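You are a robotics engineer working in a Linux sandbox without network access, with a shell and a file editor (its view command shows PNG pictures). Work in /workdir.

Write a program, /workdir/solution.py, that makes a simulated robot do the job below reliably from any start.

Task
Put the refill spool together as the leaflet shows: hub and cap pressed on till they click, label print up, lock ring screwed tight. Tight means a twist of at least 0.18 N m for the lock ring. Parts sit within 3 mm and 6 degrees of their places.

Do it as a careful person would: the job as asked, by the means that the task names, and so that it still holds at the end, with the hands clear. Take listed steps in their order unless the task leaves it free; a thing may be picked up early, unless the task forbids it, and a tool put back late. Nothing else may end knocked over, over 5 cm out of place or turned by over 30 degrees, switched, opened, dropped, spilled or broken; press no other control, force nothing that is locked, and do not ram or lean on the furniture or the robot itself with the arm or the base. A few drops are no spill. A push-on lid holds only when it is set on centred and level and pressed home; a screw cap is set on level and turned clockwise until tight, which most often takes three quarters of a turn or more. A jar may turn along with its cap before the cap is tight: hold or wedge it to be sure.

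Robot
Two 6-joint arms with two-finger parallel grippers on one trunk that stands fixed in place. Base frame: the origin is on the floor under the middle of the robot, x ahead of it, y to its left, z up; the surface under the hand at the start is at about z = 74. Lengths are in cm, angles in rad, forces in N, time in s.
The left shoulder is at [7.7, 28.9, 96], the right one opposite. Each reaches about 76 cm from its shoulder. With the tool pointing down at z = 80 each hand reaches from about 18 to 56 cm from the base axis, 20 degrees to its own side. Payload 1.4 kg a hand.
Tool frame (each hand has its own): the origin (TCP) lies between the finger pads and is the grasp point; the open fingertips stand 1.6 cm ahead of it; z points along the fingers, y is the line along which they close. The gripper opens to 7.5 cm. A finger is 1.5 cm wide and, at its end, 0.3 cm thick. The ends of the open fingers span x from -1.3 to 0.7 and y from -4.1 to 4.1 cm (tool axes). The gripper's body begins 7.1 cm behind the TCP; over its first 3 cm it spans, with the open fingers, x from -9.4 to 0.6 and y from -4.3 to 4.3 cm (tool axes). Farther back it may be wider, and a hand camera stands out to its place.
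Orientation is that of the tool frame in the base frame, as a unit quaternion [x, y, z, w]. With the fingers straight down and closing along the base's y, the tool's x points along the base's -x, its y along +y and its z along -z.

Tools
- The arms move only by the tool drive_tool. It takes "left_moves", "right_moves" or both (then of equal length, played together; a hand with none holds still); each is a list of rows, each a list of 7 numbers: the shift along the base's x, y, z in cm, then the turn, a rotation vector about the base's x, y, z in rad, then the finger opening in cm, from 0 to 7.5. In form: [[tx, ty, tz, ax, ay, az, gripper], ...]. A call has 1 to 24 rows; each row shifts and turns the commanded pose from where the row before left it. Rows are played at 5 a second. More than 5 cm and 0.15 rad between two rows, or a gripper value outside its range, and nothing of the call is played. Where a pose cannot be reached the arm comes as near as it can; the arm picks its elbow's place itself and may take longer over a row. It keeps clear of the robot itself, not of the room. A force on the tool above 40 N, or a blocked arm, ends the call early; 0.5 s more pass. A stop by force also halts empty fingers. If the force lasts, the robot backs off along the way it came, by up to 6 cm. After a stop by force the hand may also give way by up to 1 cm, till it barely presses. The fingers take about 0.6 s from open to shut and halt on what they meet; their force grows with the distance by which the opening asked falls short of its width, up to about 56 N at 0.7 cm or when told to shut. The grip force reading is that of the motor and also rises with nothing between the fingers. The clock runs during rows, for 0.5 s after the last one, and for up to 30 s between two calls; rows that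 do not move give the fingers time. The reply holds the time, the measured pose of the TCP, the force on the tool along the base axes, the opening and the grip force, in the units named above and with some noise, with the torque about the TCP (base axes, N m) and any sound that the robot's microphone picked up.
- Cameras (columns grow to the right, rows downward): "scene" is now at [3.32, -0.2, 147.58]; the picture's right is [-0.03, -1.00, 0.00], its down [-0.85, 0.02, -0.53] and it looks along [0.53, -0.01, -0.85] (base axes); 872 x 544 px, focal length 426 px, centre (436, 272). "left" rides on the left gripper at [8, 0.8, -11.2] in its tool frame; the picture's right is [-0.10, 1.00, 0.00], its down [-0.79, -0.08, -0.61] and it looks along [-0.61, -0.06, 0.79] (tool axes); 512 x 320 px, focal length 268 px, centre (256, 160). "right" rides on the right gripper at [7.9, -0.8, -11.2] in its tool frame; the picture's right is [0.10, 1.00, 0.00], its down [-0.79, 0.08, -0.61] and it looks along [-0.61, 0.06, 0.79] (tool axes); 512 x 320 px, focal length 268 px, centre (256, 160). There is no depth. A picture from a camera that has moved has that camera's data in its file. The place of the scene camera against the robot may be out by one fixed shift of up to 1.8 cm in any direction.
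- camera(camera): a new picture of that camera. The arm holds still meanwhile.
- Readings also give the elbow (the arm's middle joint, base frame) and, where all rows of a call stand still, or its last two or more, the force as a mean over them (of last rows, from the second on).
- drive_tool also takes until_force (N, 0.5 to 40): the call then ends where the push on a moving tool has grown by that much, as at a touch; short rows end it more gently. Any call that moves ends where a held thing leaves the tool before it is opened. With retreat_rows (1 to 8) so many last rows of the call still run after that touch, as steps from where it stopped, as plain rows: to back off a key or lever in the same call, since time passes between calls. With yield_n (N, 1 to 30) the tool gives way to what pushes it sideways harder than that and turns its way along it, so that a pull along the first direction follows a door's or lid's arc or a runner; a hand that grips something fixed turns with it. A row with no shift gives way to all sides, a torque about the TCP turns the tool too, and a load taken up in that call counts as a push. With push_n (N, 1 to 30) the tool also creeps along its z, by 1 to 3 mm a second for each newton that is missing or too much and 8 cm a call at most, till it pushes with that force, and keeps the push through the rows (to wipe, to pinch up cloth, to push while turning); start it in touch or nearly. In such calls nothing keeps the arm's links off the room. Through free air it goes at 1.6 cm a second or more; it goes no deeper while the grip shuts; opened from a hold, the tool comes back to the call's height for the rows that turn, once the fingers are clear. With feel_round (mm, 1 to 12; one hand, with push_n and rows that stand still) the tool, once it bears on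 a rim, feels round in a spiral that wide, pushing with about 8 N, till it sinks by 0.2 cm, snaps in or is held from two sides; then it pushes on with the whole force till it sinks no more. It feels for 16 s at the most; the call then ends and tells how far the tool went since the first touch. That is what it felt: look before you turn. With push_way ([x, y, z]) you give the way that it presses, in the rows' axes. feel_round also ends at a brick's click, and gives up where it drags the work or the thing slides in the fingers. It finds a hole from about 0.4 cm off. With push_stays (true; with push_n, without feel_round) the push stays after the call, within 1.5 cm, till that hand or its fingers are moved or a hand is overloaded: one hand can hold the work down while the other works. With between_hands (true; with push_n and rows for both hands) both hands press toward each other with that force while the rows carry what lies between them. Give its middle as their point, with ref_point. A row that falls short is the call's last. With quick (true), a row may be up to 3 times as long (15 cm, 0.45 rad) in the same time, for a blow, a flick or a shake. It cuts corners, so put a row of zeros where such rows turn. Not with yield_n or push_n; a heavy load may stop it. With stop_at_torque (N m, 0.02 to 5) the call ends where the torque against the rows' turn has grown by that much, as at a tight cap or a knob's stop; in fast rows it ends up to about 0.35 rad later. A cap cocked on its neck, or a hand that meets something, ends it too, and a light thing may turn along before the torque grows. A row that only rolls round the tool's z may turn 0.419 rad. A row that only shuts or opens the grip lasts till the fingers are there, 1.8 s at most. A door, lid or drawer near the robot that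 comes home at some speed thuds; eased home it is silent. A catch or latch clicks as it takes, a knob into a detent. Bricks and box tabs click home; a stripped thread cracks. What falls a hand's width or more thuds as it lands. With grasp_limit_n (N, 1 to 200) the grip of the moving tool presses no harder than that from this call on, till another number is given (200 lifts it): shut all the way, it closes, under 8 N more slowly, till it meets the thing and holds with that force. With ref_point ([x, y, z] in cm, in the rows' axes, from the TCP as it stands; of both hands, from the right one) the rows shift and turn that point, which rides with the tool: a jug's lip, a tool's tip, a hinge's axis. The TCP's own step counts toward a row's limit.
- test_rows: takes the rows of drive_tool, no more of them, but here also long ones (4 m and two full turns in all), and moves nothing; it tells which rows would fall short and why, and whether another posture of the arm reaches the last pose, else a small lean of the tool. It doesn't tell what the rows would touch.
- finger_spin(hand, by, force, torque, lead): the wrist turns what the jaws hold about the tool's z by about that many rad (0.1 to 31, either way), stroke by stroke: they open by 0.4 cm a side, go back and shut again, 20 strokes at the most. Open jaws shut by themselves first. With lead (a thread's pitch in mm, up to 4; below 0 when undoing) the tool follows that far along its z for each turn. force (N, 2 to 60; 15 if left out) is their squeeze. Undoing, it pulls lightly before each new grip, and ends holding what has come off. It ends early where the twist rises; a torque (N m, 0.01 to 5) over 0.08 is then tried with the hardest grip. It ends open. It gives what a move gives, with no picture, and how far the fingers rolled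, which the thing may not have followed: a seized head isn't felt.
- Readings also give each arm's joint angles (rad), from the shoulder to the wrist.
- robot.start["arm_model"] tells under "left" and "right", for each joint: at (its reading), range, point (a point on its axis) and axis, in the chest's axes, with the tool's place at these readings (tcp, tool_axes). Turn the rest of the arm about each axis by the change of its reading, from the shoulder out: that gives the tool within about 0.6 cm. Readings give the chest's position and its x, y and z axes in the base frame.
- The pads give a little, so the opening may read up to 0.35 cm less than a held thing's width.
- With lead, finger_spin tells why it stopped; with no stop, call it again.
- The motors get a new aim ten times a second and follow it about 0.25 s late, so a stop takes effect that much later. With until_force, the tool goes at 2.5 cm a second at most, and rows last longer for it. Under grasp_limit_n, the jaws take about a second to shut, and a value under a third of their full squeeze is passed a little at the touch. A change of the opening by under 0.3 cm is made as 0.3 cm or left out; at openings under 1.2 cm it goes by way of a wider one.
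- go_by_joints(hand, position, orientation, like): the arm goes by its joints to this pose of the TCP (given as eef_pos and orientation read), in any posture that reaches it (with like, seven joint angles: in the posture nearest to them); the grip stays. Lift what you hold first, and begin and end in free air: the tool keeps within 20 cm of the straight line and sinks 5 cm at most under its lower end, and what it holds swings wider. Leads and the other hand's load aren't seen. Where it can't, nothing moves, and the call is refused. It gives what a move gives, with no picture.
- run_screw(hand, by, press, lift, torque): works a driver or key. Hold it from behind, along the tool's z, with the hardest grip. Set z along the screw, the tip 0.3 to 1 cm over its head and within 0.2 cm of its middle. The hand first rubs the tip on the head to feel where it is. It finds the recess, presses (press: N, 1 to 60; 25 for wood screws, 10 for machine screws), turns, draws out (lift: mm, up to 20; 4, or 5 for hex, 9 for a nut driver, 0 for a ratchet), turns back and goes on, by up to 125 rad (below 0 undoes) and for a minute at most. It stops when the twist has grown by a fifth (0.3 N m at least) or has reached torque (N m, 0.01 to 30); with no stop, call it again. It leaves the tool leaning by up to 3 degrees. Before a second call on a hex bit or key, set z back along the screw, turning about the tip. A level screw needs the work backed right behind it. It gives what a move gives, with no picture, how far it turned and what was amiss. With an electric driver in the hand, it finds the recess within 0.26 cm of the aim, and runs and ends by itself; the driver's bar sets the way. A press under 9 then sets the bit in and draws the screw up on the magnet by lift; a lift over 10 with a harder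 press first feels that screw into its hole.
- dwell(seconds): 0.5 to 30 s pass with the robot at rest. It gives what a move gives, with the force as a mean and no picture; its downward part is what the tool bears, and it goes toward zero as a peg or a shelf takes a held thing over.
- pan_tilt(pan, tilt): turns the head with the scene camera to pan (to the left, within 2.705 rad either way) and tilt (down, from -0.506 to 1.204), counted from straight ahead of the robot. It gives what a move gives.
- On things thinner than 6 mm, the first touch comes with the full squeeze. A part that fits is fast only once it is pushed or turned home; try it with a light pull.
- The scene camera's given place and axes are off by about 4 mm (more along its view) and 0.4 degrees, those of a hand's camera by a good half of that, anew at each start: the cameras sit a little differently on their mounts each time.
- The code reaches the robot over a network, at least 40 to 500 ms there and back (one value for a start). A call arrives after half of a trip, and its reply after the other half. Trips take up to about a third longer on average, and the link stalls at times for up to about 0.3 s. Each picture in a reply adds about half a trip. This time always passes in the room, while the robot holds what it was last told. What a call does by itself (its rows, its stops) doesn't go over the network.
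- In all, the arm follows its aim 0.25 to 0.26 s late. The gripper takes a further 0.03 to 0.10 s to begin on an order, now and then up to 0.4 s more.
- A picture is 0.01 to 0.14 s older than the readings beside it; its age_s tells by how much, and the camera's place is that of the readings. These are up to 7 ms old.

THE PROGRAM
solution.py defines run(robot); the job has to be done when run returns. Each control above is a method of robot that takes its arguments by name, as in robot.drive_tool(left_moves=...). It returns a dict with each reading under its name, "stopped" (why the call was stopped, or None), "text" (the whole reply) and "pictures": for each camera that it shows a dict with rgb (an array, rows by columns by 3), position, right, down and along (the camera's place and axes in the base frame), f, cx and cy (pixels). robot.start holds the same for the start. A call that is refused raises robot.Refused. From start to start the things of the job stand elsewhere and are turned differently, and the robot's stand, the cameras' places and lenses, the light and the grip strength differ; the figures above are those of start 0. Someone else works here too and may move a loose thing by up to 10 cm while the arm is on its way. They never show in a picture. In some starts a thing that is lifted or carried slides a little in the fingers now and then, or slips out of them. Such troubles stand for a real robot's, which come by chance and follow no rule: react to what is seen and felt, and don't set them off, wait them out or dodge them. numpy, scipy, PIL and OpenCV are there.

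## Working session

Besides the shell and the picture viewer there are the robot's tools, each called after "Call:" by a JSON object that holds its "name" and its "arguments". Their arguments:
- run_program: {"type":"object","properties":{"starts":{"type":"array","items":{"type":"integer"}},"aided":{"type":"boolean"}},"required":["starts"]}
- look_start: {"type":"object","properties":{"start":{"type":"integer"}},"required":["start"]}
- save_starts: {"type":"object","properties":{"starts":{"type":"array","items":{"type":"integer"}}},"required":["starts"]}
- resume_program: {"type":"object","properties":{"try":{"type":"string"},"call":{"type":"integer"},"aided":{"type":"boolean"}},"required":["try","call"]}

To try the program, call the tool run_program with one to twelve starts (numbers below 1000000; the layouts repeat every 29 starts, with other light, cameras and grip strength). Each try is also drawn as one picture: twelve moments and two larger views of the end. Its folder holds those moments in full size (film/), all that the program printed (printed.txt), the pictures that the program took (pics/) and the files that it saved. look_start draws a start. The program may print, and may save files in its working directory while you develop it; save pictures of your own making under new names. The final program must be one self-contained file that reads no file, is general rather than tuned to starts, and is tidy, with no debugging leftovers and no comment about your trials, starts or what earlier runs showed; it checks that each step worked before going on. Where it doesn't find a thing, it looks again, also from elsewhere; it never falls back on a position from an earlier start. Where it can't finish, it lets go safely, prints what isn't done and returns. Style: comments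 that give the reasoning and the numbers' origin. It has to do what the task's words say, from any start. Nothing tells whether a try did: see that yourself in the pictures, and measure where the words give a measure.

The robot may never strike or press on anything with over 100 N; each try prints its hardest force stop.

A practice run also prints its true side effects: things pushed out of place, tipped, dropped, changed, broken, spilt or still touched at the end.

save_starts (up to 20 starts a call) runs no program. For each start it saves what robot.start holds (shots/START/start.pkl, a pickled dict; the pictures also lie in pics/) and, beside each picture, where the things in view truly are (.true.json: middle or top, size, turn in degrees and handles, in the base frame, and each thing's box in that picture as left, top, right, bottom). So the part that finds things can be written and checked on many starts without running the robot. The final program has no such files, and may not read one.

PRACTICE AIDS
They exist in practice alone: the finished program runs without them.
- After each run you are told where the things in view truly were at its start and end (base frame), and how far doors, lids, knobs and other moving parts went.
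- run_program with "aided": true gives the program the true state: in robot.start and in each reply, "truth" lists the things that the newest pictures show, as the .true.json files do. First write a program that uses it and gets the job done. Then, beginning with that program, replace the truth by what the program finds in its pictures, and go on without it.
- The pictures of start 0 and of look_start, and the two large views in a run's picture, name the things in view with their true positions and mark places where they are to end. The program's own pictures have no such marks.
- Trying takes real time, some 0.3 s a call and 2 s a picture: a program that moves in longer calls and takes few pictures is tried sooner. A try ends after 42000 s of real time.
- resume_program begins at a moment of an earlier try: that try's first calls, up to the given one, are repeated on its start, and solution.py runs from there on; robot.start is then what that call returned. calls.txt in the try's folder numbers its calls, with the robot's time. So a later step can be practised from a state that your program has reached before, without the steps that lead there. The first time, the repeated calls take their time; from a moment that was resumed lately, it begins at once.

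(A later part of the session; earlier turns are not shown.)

```bash
cd /workdir && cmp solution.py /tmp/solution_045.py && echo "disk = 045"; sed -n '/^5[6-9][0-9] /p;/^[6-8][0-9][0-9] /p' runs/047_start81/debug.txt | cut -c1-170
```

```text
disk = 045
560 l grasp [ 0.02  0.56 -1.  ]
563 l state [ 0.11 -0.04 -0.02] p[66.94 31.4  79.49] F[-1.8 -0.1  0. ] Tz 0.01 op 5.0 gf 0.1 
565 l shut p[67.12 31.39 79.47] F[-2.   0.2  0.7] Tz 0.02 op 2.77 gf 15.8 
568 l load desicc true [66.3 31.4 76.5] t0 s0.92 [67.71 31.35 76.91] lean[-0.21 -0.26] [0.01 0.02 0.05]
571 l DROP desicc true [67.8 22.1 73.4] t90 True
571 l SETBACK test drop
578 l spot upper  true [37.2  1.1 78.2] t0 s0.79 [38.12  0.89 78.47] lean[ 0.13 -0.06]
578 l survey desicc true [67.8 22.1 73.4] t90 s0.45 [64.42 31.49 77.01] lean[-32.89  24.3 ]
581 l hunt desicc true [67.8 22.1 73.4] t90 s0.37 [ 34.1  -11.12  77.22] lean[-25.53  12.78]
584 l hunt desicc true [67.8 22.1 73.4] t90 s0.00 [36.4  -6.96 92.  ] lean[0. 0.]
587 l hunt desicc true [67.8 22.1 73.4] t90 s0.22 [44.65  9.47 75.06] lean[-32.66  16.12]
590 l hunt desicc true [67.8 22.1 73.4] t90 s0.58 [66.68 24.53 77.6 ] lean[-13.72 -55.51]
593 l hunt desicc true [67.8 22.1 73.4] t90 s0.07 [29.56 24.04 77.68] lean[-57.2   -3.08]
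596 l hunt desicc true [67.8 22.1 73.4] t90 s0.00 [52.09 43.74 92.  ] lean[0. 0.]
599 l hunt desicc true [67.8 22.1 73.4] t90 s0.00 [26.45 54.14 92.  ] lean[0. 0.]
602 l hunt desicc true [67.8 22.1 73.4] t90 s0.38 [51.89 71.78 77.44] lean[ -0.09 -57.22]
608 r hunt desicc true [67.8 22.1 73.4] t90 s0.00 [ 25.95 -53.97  92.  ] lean[0. 0.]
611 r hunt desicc true [67.8 22.1 73.4] t90 s0.00 [ 35.9 -66.5  92. ] lean[0. 0.]
614 r hunt desicc true [67.8 22.1 73.4] t90 s0.18 [ 35.1  -29.89  75.76] lean[-2.05 57.17]
617 r hunt desicc true [67.8 22.1 73.4] t90 s0.08 [ 67.28 -38.6   77.68] lean[-28.2   49.86]
620 r hunt desicc true [67.8 22.1 73.4] t90 s0.36 [42.61  4.75 80.66] lean[-9.39 53.07]
623 r hunt desicc true [67.8 22.1 73.4] t90 s0.41 [42.89  6.15 80.42] lean[-36.05  42.22]
626 r hunt desicc true [67.8 22.1 73.4] t90 s0.52 [43.34  2.83 79.2 ] lean[28.1  10.92]
629 r hunt desicc true [67.8 22.1 73.4] t90 s0.34 [52.81 12.91 77.59] lean[-57.08   4.96]
629 r SETBACK the desiccant cartridge is nowhere to be seen
635 r spot upper  true [37.2  1.1 78.2] t0 s0.79 [38.16  0.89 78.41] lean[ 0.05 -0.06]
635 r survey desicc true [67.8 22.1 73.4] t90 s0.44 [66.11 32.6  75.02] lean[-32.66  24.43]
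638 l hunt desicc true [67.8 22.1 73.4] t90 s0.35 [ 33.96 -11.12  77.13] lean[-23.78  15.25]
641 l hunt desicc true [67.8 22.1 73.4] t90 s0.66 [48.56 -8.93 75.05] lean[-36.52  15.66]
644 l spot desicc true [67.8 22.1 73.4] t90 s0.00 [48.56 -8.93 75.05] lean[0. 0.]
644 l SETBACK the desiccant cartridge is not in sight
651 l spot upper  true [37.2  1.1 78.2] t0 s0.78 [38.15  0.89 78.42] lean[ 0.05 -0.07]
651 l survey desicc true [67.8 22.1 73.4] t90 s0.45 [66.09 32.54 75.04] lean[-32.65  24.12]
654 l hunt desicc true [67.8 22.1 73.4] t90 s0.37 [32.42 -4.54 79.41] lean[-29.01  -9.34]
657 l hunt desicc true [67.8 22.1 73.4] t90 s0.00 [36.4  -6.96 92.  ] lean[0. 0.]
660 l hunt desicc true [67.8 22.1 73.4] t90 s0.00 [36.8  20.69 92.  ] lean[0. 0.]
663 l hunt desicc true [67.8 22.1 73.4] t90 s0.63 [66.59 24.6  77.62] lean[-16.48 -54.53]
666 l hunt desicc true [67.8 22.1 73.4] t90 s0.06 [28.75 25.6  77.66] lean[-50.78 -26.53]
669 l hunt desicc true [67.8 22.1 73.4] t90 s0.09 [63.29 34.29 77.76] lean[ -2.32 -57.24]
672 l hunt desicc true [67.8 22.1 73.4] t90 s0.17 [14.01 66.22 76.17] lean[0.04 0.01]
675 l hunt desicc true [67.8 22.1 73.4] t90 s0.35 [25.92 77.19 75.28] lean[-56.2   -7.46]
681 r hunt desicc true [67.8 22.1 73.4] t90 s0.00 [ 25.95 -53.97  92.  ] lean[0. 0.]
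684 r hunt desicc true [67.8 22.1 73.4] t90 s0.00 [ 35.9 -66.5  92. ] lean[0. 0.]
687 r hunt desicc true [67.8 22.1 73.4] t90 s0.21 [ 32.97 -31.79  75.05] lean[-29.05  17.5 ]
690 r hunt desicc true [67.8 22.1 73.4] t90 s0.00 [ 51.58 -43.57  92.  ] lean[0. 0.]
693 r hunt desicc true [67.8 22.1 73.4] t90 s0.27 [26.97 -5.45 77.89] lean[-56.68  -1.37]
696 r hunt desicc true [67.8 22.1 73.4] t90 s0.30 [42.59  3.73 79.99] lean[31.31 24.73]
699 r hunt desicc true [67.8 22.1 73.4] t90 s0.47 [43.38  2.85 79.21] lean[24.43 11.4 ]
702 r hunt desicc true [67.8 22.1 73.4] t90 s0.40 [40.61  9.47 76.61] lean[ 0.17 36.17]
702 r SETBACK the desiccant cartridge is nowhere to be seen
709 r spot upper  true [37.2  1.1 78.2] t0 s0.79 [38.17  0.89 78.4 ] lean[ 0.02 -0.06]
709 r survey desicc true [67.8 22.1 73.4] t90 s0.47 [64.4  31.26 77.02] lean[-32.14  26.16]
712 l spot desicc true [67.8 22.1 73.4] t90 s0.75 [68.59 25.38 76.33] lean[ -0.59 -57.07]
715 l spot desicc true [67.8 22.1 73.4] t90 s0.81 [69.26 24.47 75.8 ] lean[ -3.5  -57.17]
718 l spot desicc true [67.8 22.1 73.4] t90 s0.86 [68.95 24.86 75.9 ] lean[ -2.9  -57.22]
721 l spot desicc true [67.8 22.1 73.4] t90 s0.76 [69.87 24.9  75.25] lean[  1.49 -57.04]
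724 l spot desicc true [67.8 22.1 73.4] t90 s0.81 [69.08 24.85 75.84] lean[ -3.56 -57.18]
724 l retrieve [-0.12  0.7 ]
742 l state [-0.16  0.03 -0.22] p[68.12 22.56 76.14] F[-0.8 -0.5  1.2] Tz -0.03 op 7.5 gf 0.0 
744 l shut p[68.45 22.59 76.31] F[-0.5  0.5  0.8] Tz 0.0 op 4.86 gf 16.5 
747 l load desicc true [67.9 22.4 76. ] t90 s0.70 [69.47 24.68 78.35] lean[ -0.76 -57.29] [-0.04 -0.03  0.21]
751 l load desicc true [31.8 20.5 75.7] t90 s0.80 [34.21 22.1  77.87] lean[-33.01 -46.83] [ 0.11  0.16 -0.11]
762 l spot desicc true [31.8 20.5 73.4] t90 s0.81 [34.33 22.03 75.57] lean[-35.99 -44.58]
762 l SETBACK the desiccant cartridge cannot be taken where it lies
769 l spot upper  true [37.2  1.1 78.2] t0 s0.78 [38.17  0.89 78.38] lean[ 0.  -0.1]
769 l survey desicc true [31.8 20.5 73.4] t90 s0.48 [66.07 32.4  75.04] lean[-31.95  25.82]
772 l spot desicc true [31.8 20.5 73.4] t90 s0.00 [66.07 32.4  75.04] lean[0. 0.]
772 l SETBACK the desiccant cartridge is not in sight
779 l spot upper  true [37.2  1.1 78.2] t0 s0.79 [38.16  0.89 78.4 ] lean[ 0.03 -0.09]
779 l survey desicc true [31.8 20.5 73.4] t90 s0.44 [66.11 32.64 75.03] lean[-32.6   24.36]
782 l hunt desicc true [31.8 20.5 73.4] t90 s0.49 [31.85 22.59 77.66] lean[-25.44 -51.28]
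785 l hunt desicc true [31.8 20.5 73.4] t90 s0.67 [46.8  -7.77 77.01] lean[-33.43  19.33]
788 l spot desicc true [31.8 20.5 73.4] t90 s0.00 [46.8  -7.77 77.01] lean[0. 0.]
788 l SETBACK the desiccant cartridge is not in sight
794 l spot upper  true [37.2  1.1 78.2] t0 s0.79 [38.16  0.89 78.4 ] lean[ 0.06 -0.07]
794 l survey desicc true [31.8 20.5 73.4] t90 s0.44 [66.11 32.65 75.02] lean[-32.39  25.18]
797 l hunt desicc true [31.8 20.5 73.4] t90 s0.55 [31.74 18.67 74.97] lean[-2.02 40.47]
800 l hunt desicc true [31.8 20.5 73.4] t90 s0.65 [48.44 -8.96 75.09] lean[-35.49  17.13]
803 l hunt desicc true [31.8 20.5 73.4] t90 s0.72 [34.47 22.14 75.23] lean[-35.28 -45.14]
806 l spot desicc true [31.8 20.5 73.4] t90 s0.53 [34.35 21.94 75.57] lean[-35.8  -44.73]
810 l spot desicc true [31.8 20.5 73.4] t90 s0.86 [34.18 21.92 75.3 ] lean[-36.03 -44.55]
812 l grasp [ 0.97  0.7  -1.  ]
817 l state [ 0.14 -0.    0.08] p[31.75 18.74 76.04] F[-0.5  0.1  0.6] Tz 0.02 op 5.11 gf 0.0 
819 l shut p[31.69 18.76 75.92] F[ 0.3 -0.4  1. ] Tz 0.0 op 2.79 gf 17.0 
821 l aside -0.87 False
836 l spot desicc true [32.1 16.3 74. ] t0 s0.88 [33.31 16.1  74.65] lean[-0.01  0.01]
840 l spot desicc true [32.1 16.3 74. ] t0 s0.48 [32.97 16.2  74.07] lean[ 0.66 -0.18]
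843 l spot desicc true [32.1 16.3 74. ] t0 s0.91 [32.96 16.06 74.09] lean[ 0.26 -0.31]
845 l grasp [-0.73  0.   -1.  ]
848 l state [-0.03 -0.02 -0.03] p[32.92 16.03 79.16] F[-1.1  1.7 -0.2] Tz 0.01 op 5.09 gf 0.0 
850 l shut p[33.02 15.94 79.09] F[-1.1  1.1 -0.1] Tz -0.03 op 2.81 gf 16.0 
852 l load desicc true [32.4 16.2 76.6] t0 s0.92 [33.19 15.93 76.87] lean[ 0.07 -0.88] [ 0.07  0.02 -0.1 ]
856 l load desicc true [37.5  1.2 83.1] t0 s0.88 [38.29  1.08 83.35] lean[ 0.82 -0.71] [0.01 0.02 0.1 ]
856 l spot upper  true [37.2  1.1 78.2] t0 s0.91 [37.95  0.89 78.48] lean[0.13 0.09]
856 l neck hub true [37.2  1.1 74.4] t0 s0.77 [38.02  0.94 74.68] lean[0.01 0.03]
858 l load desicc true [37.3  1.1 81.4] t1 s0.90 [38.2  0.9 81.9] lean[0.54 0.35] [ 0.03 -0.   -0.04]
858 l spot upper  true [37.2  1.1 78.2] t0 s0.89 [38.04  0.81 78.56] lean[-0.02  0.16]
858 l neck hub true [37.2  1.1 74.4] t0 s0.65 [38.08  0.89 74.76] lean[0.01 0.  ]
865 l load desicc true [37.3  1.  80.8] t0 s0.93 [38.11  0.86 81.15] lean[ 0.29 -0.11] [ 0.01 -0.01 -0.01]
865 l spot upper  true [37.2  1.1 78.2] t0 s0.91 [38.04  0.86 78.49] lean[-0.13  0.06]
865 l neck hub true [37.2  1.1 74.4] t0 s0.70 [38.07  0.93 74.69] lean[0. 0.]
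866 l aim desicc believed [ 0.04 -0.03  6.42] true [0.1 0.  6.4] err 0.07 lean [ 0.18 -0.23] t0
875 l state 0.13 p[38.27  0.73 82.38] F[-3.8  1.9  1.1] Tz 0.0 op 2.81 gf 15.9 
881 l spot upper  true [37.2  1.1 78.2] t0 s0.89 [38.19  0.99 78.53] lean[-0.08  0.18]
881 l neck hub true [37.2  1.1 74.4] t0 s0.38 [38.18  1.02 74.73] lean[-0.01  0.  ]
881 l cover 0.5875651
881 l SETBACK the desiccant cartridge has not come to sit on its place
```

```bash
cd /workdir && sed -n '/^6[5-9][0-9] /p;/^[78][0-9][0-9] /p' runs/047_start80/debug.txt | cut -c1-170 | head -70; echo; sed -n '/^6[3-9][0-9] /p;/^7[0-2][0-9] /p' runs/047_start84/debug.txt | cut -c1-170 | grep -A40 STEP | head -40
```

```text
651 l load desicc true [56.  26.9 78.3] t1 s0.94 [55.59 25.78 78.23] lean[-1.49 -1.25] [-0.1   0.05 -0.3 ]
657 l DROP desicc true [41.2 10.9 73.5] t95 False
657 l SETBACK test drop
664 l spot upper  true [34.6  4.5 78.2] t0 s0.79 [33.94  3.25 77.76] lean[0.09 0.05]
664 l survey desicc true [41.2 10.9 73.5] t95 s0.81 [41.1   9.71 74.06] lean[-14.36   6.35]
667 l spot desicc true [41.2 10.9 73.5] t95 s0.81 [42.26 11.21 75.63] lean[-44.33 -35.87]
671 l spot desicc true [41.2 10.9 73.5] t95 s0.89 [42.42 10.95 75.41] lean[-44.51 -35.71]
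674 l spot desicc true [41.2 10.9 73.5] t95 s0.92 [42.39 10.71 75.3 ] lean[-44.91 -34.71]
677 l spot desicc true [41.2 10.9 73.5] t95 s0.87 [42.16 10.99 75.46] lean[-44.36 -35.99]
680 l spot desicc true [41.2 10.9 73.5] t95 s0.94 [42.35 10.93 75.6 ] lean[-44.5  -35.35]
680 l retrieve [0.99 0.  ]
699 l state [ 0.1  -0.06 -0.12] p[40.58  9.39 76.48] F[-1.7  0.7  0.4] Tz 0.02 op 7.5 gf 0.0 
701 l shut p[40.9  9.3 76.5] F[-1.4 -0.4  1.3] Tz -0.04 op 2.8 gf 19.0 
703 l load desicc true [41.9 10.3 75.4] t95 s0.31 [41.48  9.16 80.27] lean[-43.98 -31.98] [ 2.14 -0.09 -2.55]
707 l load desicc true [46.6 16.2 76. ] t88 s0.37 [47.45 14.11 79.2 ] lean[-41.91  29.66] [ 0.68 -0.23 -1.01]
719 l spot desicc true [46.3 16.2 73.5] t90 s0.92 [47.87 14.31 75.54] lean[-54.89  16.4 ]
719 l SETBACK the desiccant cartridge cannot be taken where it lies
726 l spot upper  true [34.4  4.3 78.2] t0 s0.81 [33.7   3.07 77.8 ] lean[0.02 0.05]
726 l survey desicc true [46.3 16.2 73.5] t90 s0.63 [43.36 15.52 75.12] lean[ 29.77 -25.19]
729 l spot desicc true [46.3 16.2 73.5] t90 s0.90 [47.67 14.39 75.24] lean[-54.84  16.59]
733 l spot desicc true [46.3 16.2 73.5] t90 s0.91 [48.06 14.31 75.57] lean[-54.89  16.24]
738 l spot desicc true [46.3 16.2 73.5] t90 s0.88 [48.   14.18 75.96] lean[-54.93  16.28]
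741 l grasp [-0.33  0.7  -1.  ]
746 l state [ 0.14 -0.03  0.03] p[44.23 15.31 76.63] F[ 0.1 -0.2  1.3] Tz -0.03 op 5.1 gf 0.1 
748 l shut p[44.25 15.31 76.63] F[-1.2 -0.3  0.8] Tz -0.02 op 2.8 gf 19.2 
750 l aside -0.9 False
768 l spot desicc true [33.8 20.  73.8] t166 s0.94 [33.86 18.82 73.71] lean[ 0.   -0.01]
772 l spot desicc true [33.8 20.  73.8] t166 s0.88 [34.04 18.61 73.83] lean[ 0.23 -0.21]
775 l spot desicc true [33.8 20.  73.8] t166 s0.88 [34.15 18.8  73.8 ] lean[ 0.34 -0.23]
778 l grasp [ 0.41  0.   -1.  ]
781 l state [ 0.02 -0.04  0.12] p[34.17 18.76 79.03] F[-1.6  0.9  0.4] Tz 0.01 op 5.1 gf 0.0 
783 l shut p[34.41 18.69 78.97] F[-0.7 -0.5  0.2] Tz 0.04 op 2.8 gf 19.4 
785 l load desicc true [35.4 19.7 76.6] t179 s0.96 [34.61 18.64 76.39] lean[-0.33 -0.15] [-0.01 -0.06  0.08]
789 l load desicc true [34.6  4.6 82.9] t179 s0.79 [33.53  3.05 82.68] lean[ 1.22 -2.48] [ 0.1  -0.01  0.05]
789 l spot upper  true [34.4  4.3 78.2] t0 s0.89 [33.28  2.75 78.06] lean[0.01 0.09]
789 l neck hub true [34.3  4.3 74.4] t0 s0.76 [33.25  2.77 74.26] lean[-0.    0.03]
791 l load desicc true [34.2  4.5 81.6] t179 s0.86 [32.16  3.67 81.71] lean[ 23.29 -15.88] [ 1.34 -0.03 -0.26]
791 l spot upper  true [34.4  4.3 78.2] t0 s0.90 [33.43  2.66 78.16] lean[-0.21  0.35]
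791 l neck hub true [34.3  4.3 74.4] t0 s0.00 [33.43  2.66 74.36] lean[0. 0.]
798 l load desicc true [34.4  4.5 80.1] t150 s0.60 [32.01  3.78 81.34] lean[ 11.99 -12.48] [ 1.19  0.08 -1.33]
798 l spot upper  true [34.4  4.3 78.2] t0 s0.87 [33.35  2.46 78.55] lean[0.08 0.44]
798 l neck hub true [34.3  4.3 74.4] t0 s0.91 [33.31  2.41 74.74] lean[-0.   -0.01]
802 l aim desicc believed [-0.04 -0.04  6.37] true [ 0.9 -0.9  5.6] err 1.27 lean [ 0.47 -0.09] t133
811 l state 2.42 p[33.01  2.64 84.25] F[ 0.9 -1.   4.8] Tz -0.03 op 2.8 gf 18.8 
820 l load desicc true [35.6  3.1 81.4] t105 s0.44 [32.    3.41 82.48] lean[ 18.63 -11.64] [ 0.17  0.04 -2.14]
820 l spot upper  true [34.2  4.6 78.2] t0 s0.82 [33.16  2.89 78.81] lean[0.25 0.64]
820 l neck hub true [34.2  4.6 74.4] t0 s0.95 [33.08  2.99 75.02] lean[-0.03 -0.  ]
826 l aim desicc believed [ 0.02 -0.08  6.41] true [ 1.2 -0.8  7.5] err 1.39 lean [-0.26  0.11] t103
835 l state 1.33 p[33.16  2.98 83.4 ] F[-0.1 -0.4  5.2] Tz 0.05 op 2.77 gf 18.6 
845 l load desicc true [35.3  3.8 81.7] t105 s0.36 [31.69  4.08 82.82] lean[ 19.03 -15.39] [ 0.21  0.04 -2.2 ]
845 l spot upper  true [34.2  4.6 78.2] t0 s0.83 [33.16  2.86 78.82] lean[0.27 0.65]
845 l neck hub true [34.2  4.6 74.4] t0 s0.93 [33.08  2.95 75.02] lean[-0.02 -0.01]
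851 l aim desicc believed [ 0.27 -0.02  6.25] true [ 1.4 -0.9  7.3] err 1.43 lean [ 0.45 -0.36] t104
861 l state 1.25 p[33.49  2.86 83.35] F[-0.9  0.1  5.4] Tz -0.02 op 2.77 gf 17.9 
868 l load desicc true [35.5  3.8 82. ] t104 s0.28 [31.69  3.97 82.91] lean[ 21.4  -17.82] [ 0.35 -0.03 -2.09]
868 l spot upper  true [34.2  4.6 78.2] t0 s0.82 [33.1   2.78 78.81] lean[0.25 0.6 ]
868 l neck hub true [34.2  4.6 74.4] t0 s0.94 [33.    2.85 75.  ] lean[-0.02 -0.01]
869 l aim desicc believed [-0.12  0.2   6.03] true [ 1.1 -0.7  7. ] err 1.52 lean [ 1.28 -1.17] t105
880 l state 1.3 p[33.06  2.78 83.4 ] F[-1.1  2.   5.9] Tz -0.02 op 2.77 gf 18.8 
887 l load desicc true [35.5  3.5 81.8] t108 s0.27 [32.05  3.61 83.88] lean[ 24.81 -19.91] [-0.54 -0.06 -2.54]
887 l spot upper  true [33.9  4.9 78.2] t0 s0.81 [32.86  3.2  78.74] lean[0.3  0.58]
887 l neck hub true [33.8  5.  74.4] t0 s0.94 [32.74  3.3  74.94] lean[-0.01 -0.02]
891 l aim desicc believed [-0.15 -0.22  6.21] true [ 1.1 -1.2  7.2] err 1.59 lean [0.51 0.01] t103

635 l STEP cap true [ 57.1 -39.6  74. ] t0
641 r spot cap true [ 57.1 -39.6  74. ] t0 s0.94 [ 58.52 -41.46  74.11] lean[-0.22  2.24]
644 r spot cap true [ 57.1 -39.6  74. ] t0 s0.93 [ 57.94 -41.74  73.31] lean[0.29 1.41]
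655 r grasp [-1.66  0.   -1.  ]
657 r state [ 0.2  -0.12  0.13] p[ 58.14 -41.86  76.14] F[1.8 0.1 0.3] Tz 0.01 op 6.0 gf 0.0 
659 r shut p[ 58.12 -41.82  75.96] F[ 3.  -2.1  3.6] Tz -0.03 op 3.7 gf 60.0 
661 r load cap true [ 57.4 -39.6  76.6] t0 s0.54 [ 58.04 -41.79  76.16] lean[ 0.31 20.13] [ 0.16  0.03 -0.12]
667 r load cap true [32.7  3.7 82.5] t20 s0.52 [32.75  2.79 82.51] lean[0.61 1.37] [ 0.   -0.01 -0.03]
667 r spot upper  true [32.1  2.8 78.2] t0 s0.95 [32.17  1.95 77.27] lean[ 0.21 -0.28]
667 r neck hub true [32.1  2.8 74.4] t0 s0.91 [32.22  1.97 73.47] lean[-0.  0.]
670 r load cap true [31.9  3.  81. ] t20 s0.60 [32.14  1.92 81.26] lean[-1.04 -0.06] [ 0.14 -0.09 -0.3 ]
670 r spot upper  true [32.1  2.8 78.2] t0 s0.94 [32.41  1.83 77.27] lean[ 0.21 -0.26]
670 r neck hub true [32.1  2.8 74.4] t0 s0.00 [32.41  1.83 73.47] lean[0. 0.]
677 r load cap true [32.4  2.8 80. ] t20 s0.66 [32.26  1.83 80.65] lean[-0.29 -0.49] [ 0.49 -0.1  -0.51]
677 r spot upper  true [32.1  2.8 78.2] t0 s0.95 [32.33  1.81 77.19] lean[ 0.46 -0.2 ]
677 r neck hub true [32.1  2.8 74.4] t0 s0.35 [32.38  1.83 73.39] lean[0. 0.]
685 r aim cap believed [-0.07  0.16  1.52] true [0.3 0.  0. ] err 0.40 lean [ 0.42 -0.56] t21
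685 r state 1.32 p[33.61  1.52 81.3 ] F[ 0.  -0.8  6.8] Tz 0.01 op 3.7 gf 59.7 
693 r load cap true [32.4  2.7 79.3] t21 s0.74 [32.31  1.85 80.39] lean[ 0.32 -0.69] [ 0.21  0.11 -0.42]
693 r spot upper  true [32.2  2.8 78.2] t0 s0.95 [32.35  1.82 77.08] lean[ 0.07 -0.12]
693 r neck hub true [32.1  2.8 74.4] t0 s0.60 [32.4   1.83 73.28] lean[0. 0.]
695 r aim cap believed [-0.11  0.16  2.06] true [ 0.3 -0.1 -0.1] err 0.49 lean [ 0.11 -0.79] t20
695 r state 1.86 p[33.63  1.44 81.27] F[-2.6 -0.7  6.6] Tz 0.03 op 3.7 gf 59.4 
702 r load cap true [32.5  2.7 79.3] t21 s0.75 [32.37  1.87 80.31] lean[0.69 0.36] [-0.   -0.02 -0.01]
702 r spot upper  true [32.2  2.8 78.2] t0 s0.95 [32.41  1.81 77.  ] lean[-0.03 -0.06]
702 r neck hub true [32.1  2.8 74.4] t0 s0.00 [32.41  1.81 73.2 ] lean[0. 0.]
702 r aim cap believed [-0.03  0.07  2.11] true [ 0.4 -0.1 -0.1] err 0.47 lean [0.62 0.17] t21
702 r state 1.91 p[33.73  1.35 81.24] F[-1.7 -1.8  6.6] Tz -0.02 op 3.7 gf 60.1 
709 r load cap true [32.5  2.7 79.3] t20 s0.74 [32.5   1.82 80.27] lean[0.66 1.03] [-0.02 -0.    0.01]
709 r spot upper  true [32.2  2.8 78.2] t0 s0.95 [32.53  1.74 76.98] lean[ 0.06 -0.07]
709 r neck hub true [32.1  2.8 74.4] t0 s0.00 [32.53  1.74 73.18] lean[0. 0.]
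709 r aim cap believed [-0.03  0.08  2.09] true [ 0.4 -0.1 -0.1] err 0.47 lean [0.66 0.9 ] t20
709 r state 1.89 p[33.84  1.31 81.21] F[-0.6 -0.3  6.5] Tz -0.01 op 3.7 gf 60.2 
716 r load cap true [32.5  2.7 79.3] t21 s0.73 [32.52  1.78 80.24] lean[1.32 1.12] [-0.   -0.   -0.01]
716 r spot upper  true [32.2  2.8 78.2] t0 s0.95 [32.54  1.7  76.93] lean[-0.06 -0.02]
716 r neck hub true [32.2  2.8 74.4] t0 s0.00 [32.54  1.7  73.13] lean[0. 0.]
716 r aim cap believed [-0.01  0.08  2.11] true [ 0.3 -0.1 -0.1] err 0.36 lean [1.27 0.96] t21
716 r state 1.91 p[33.88  1.27 81.16] F[-2.6 -1.6  8.2] Tz 0.02 op 3.7 gf 59.7 
718 r SETBACK the cap does not slide on
724 r load cap true [ 32.9 -23.6  75.3] t19 s0.56 [ 33.42 -25.1   74.99] lean[-0.56 -1.05] [-0.8   0.1   1.12]
```

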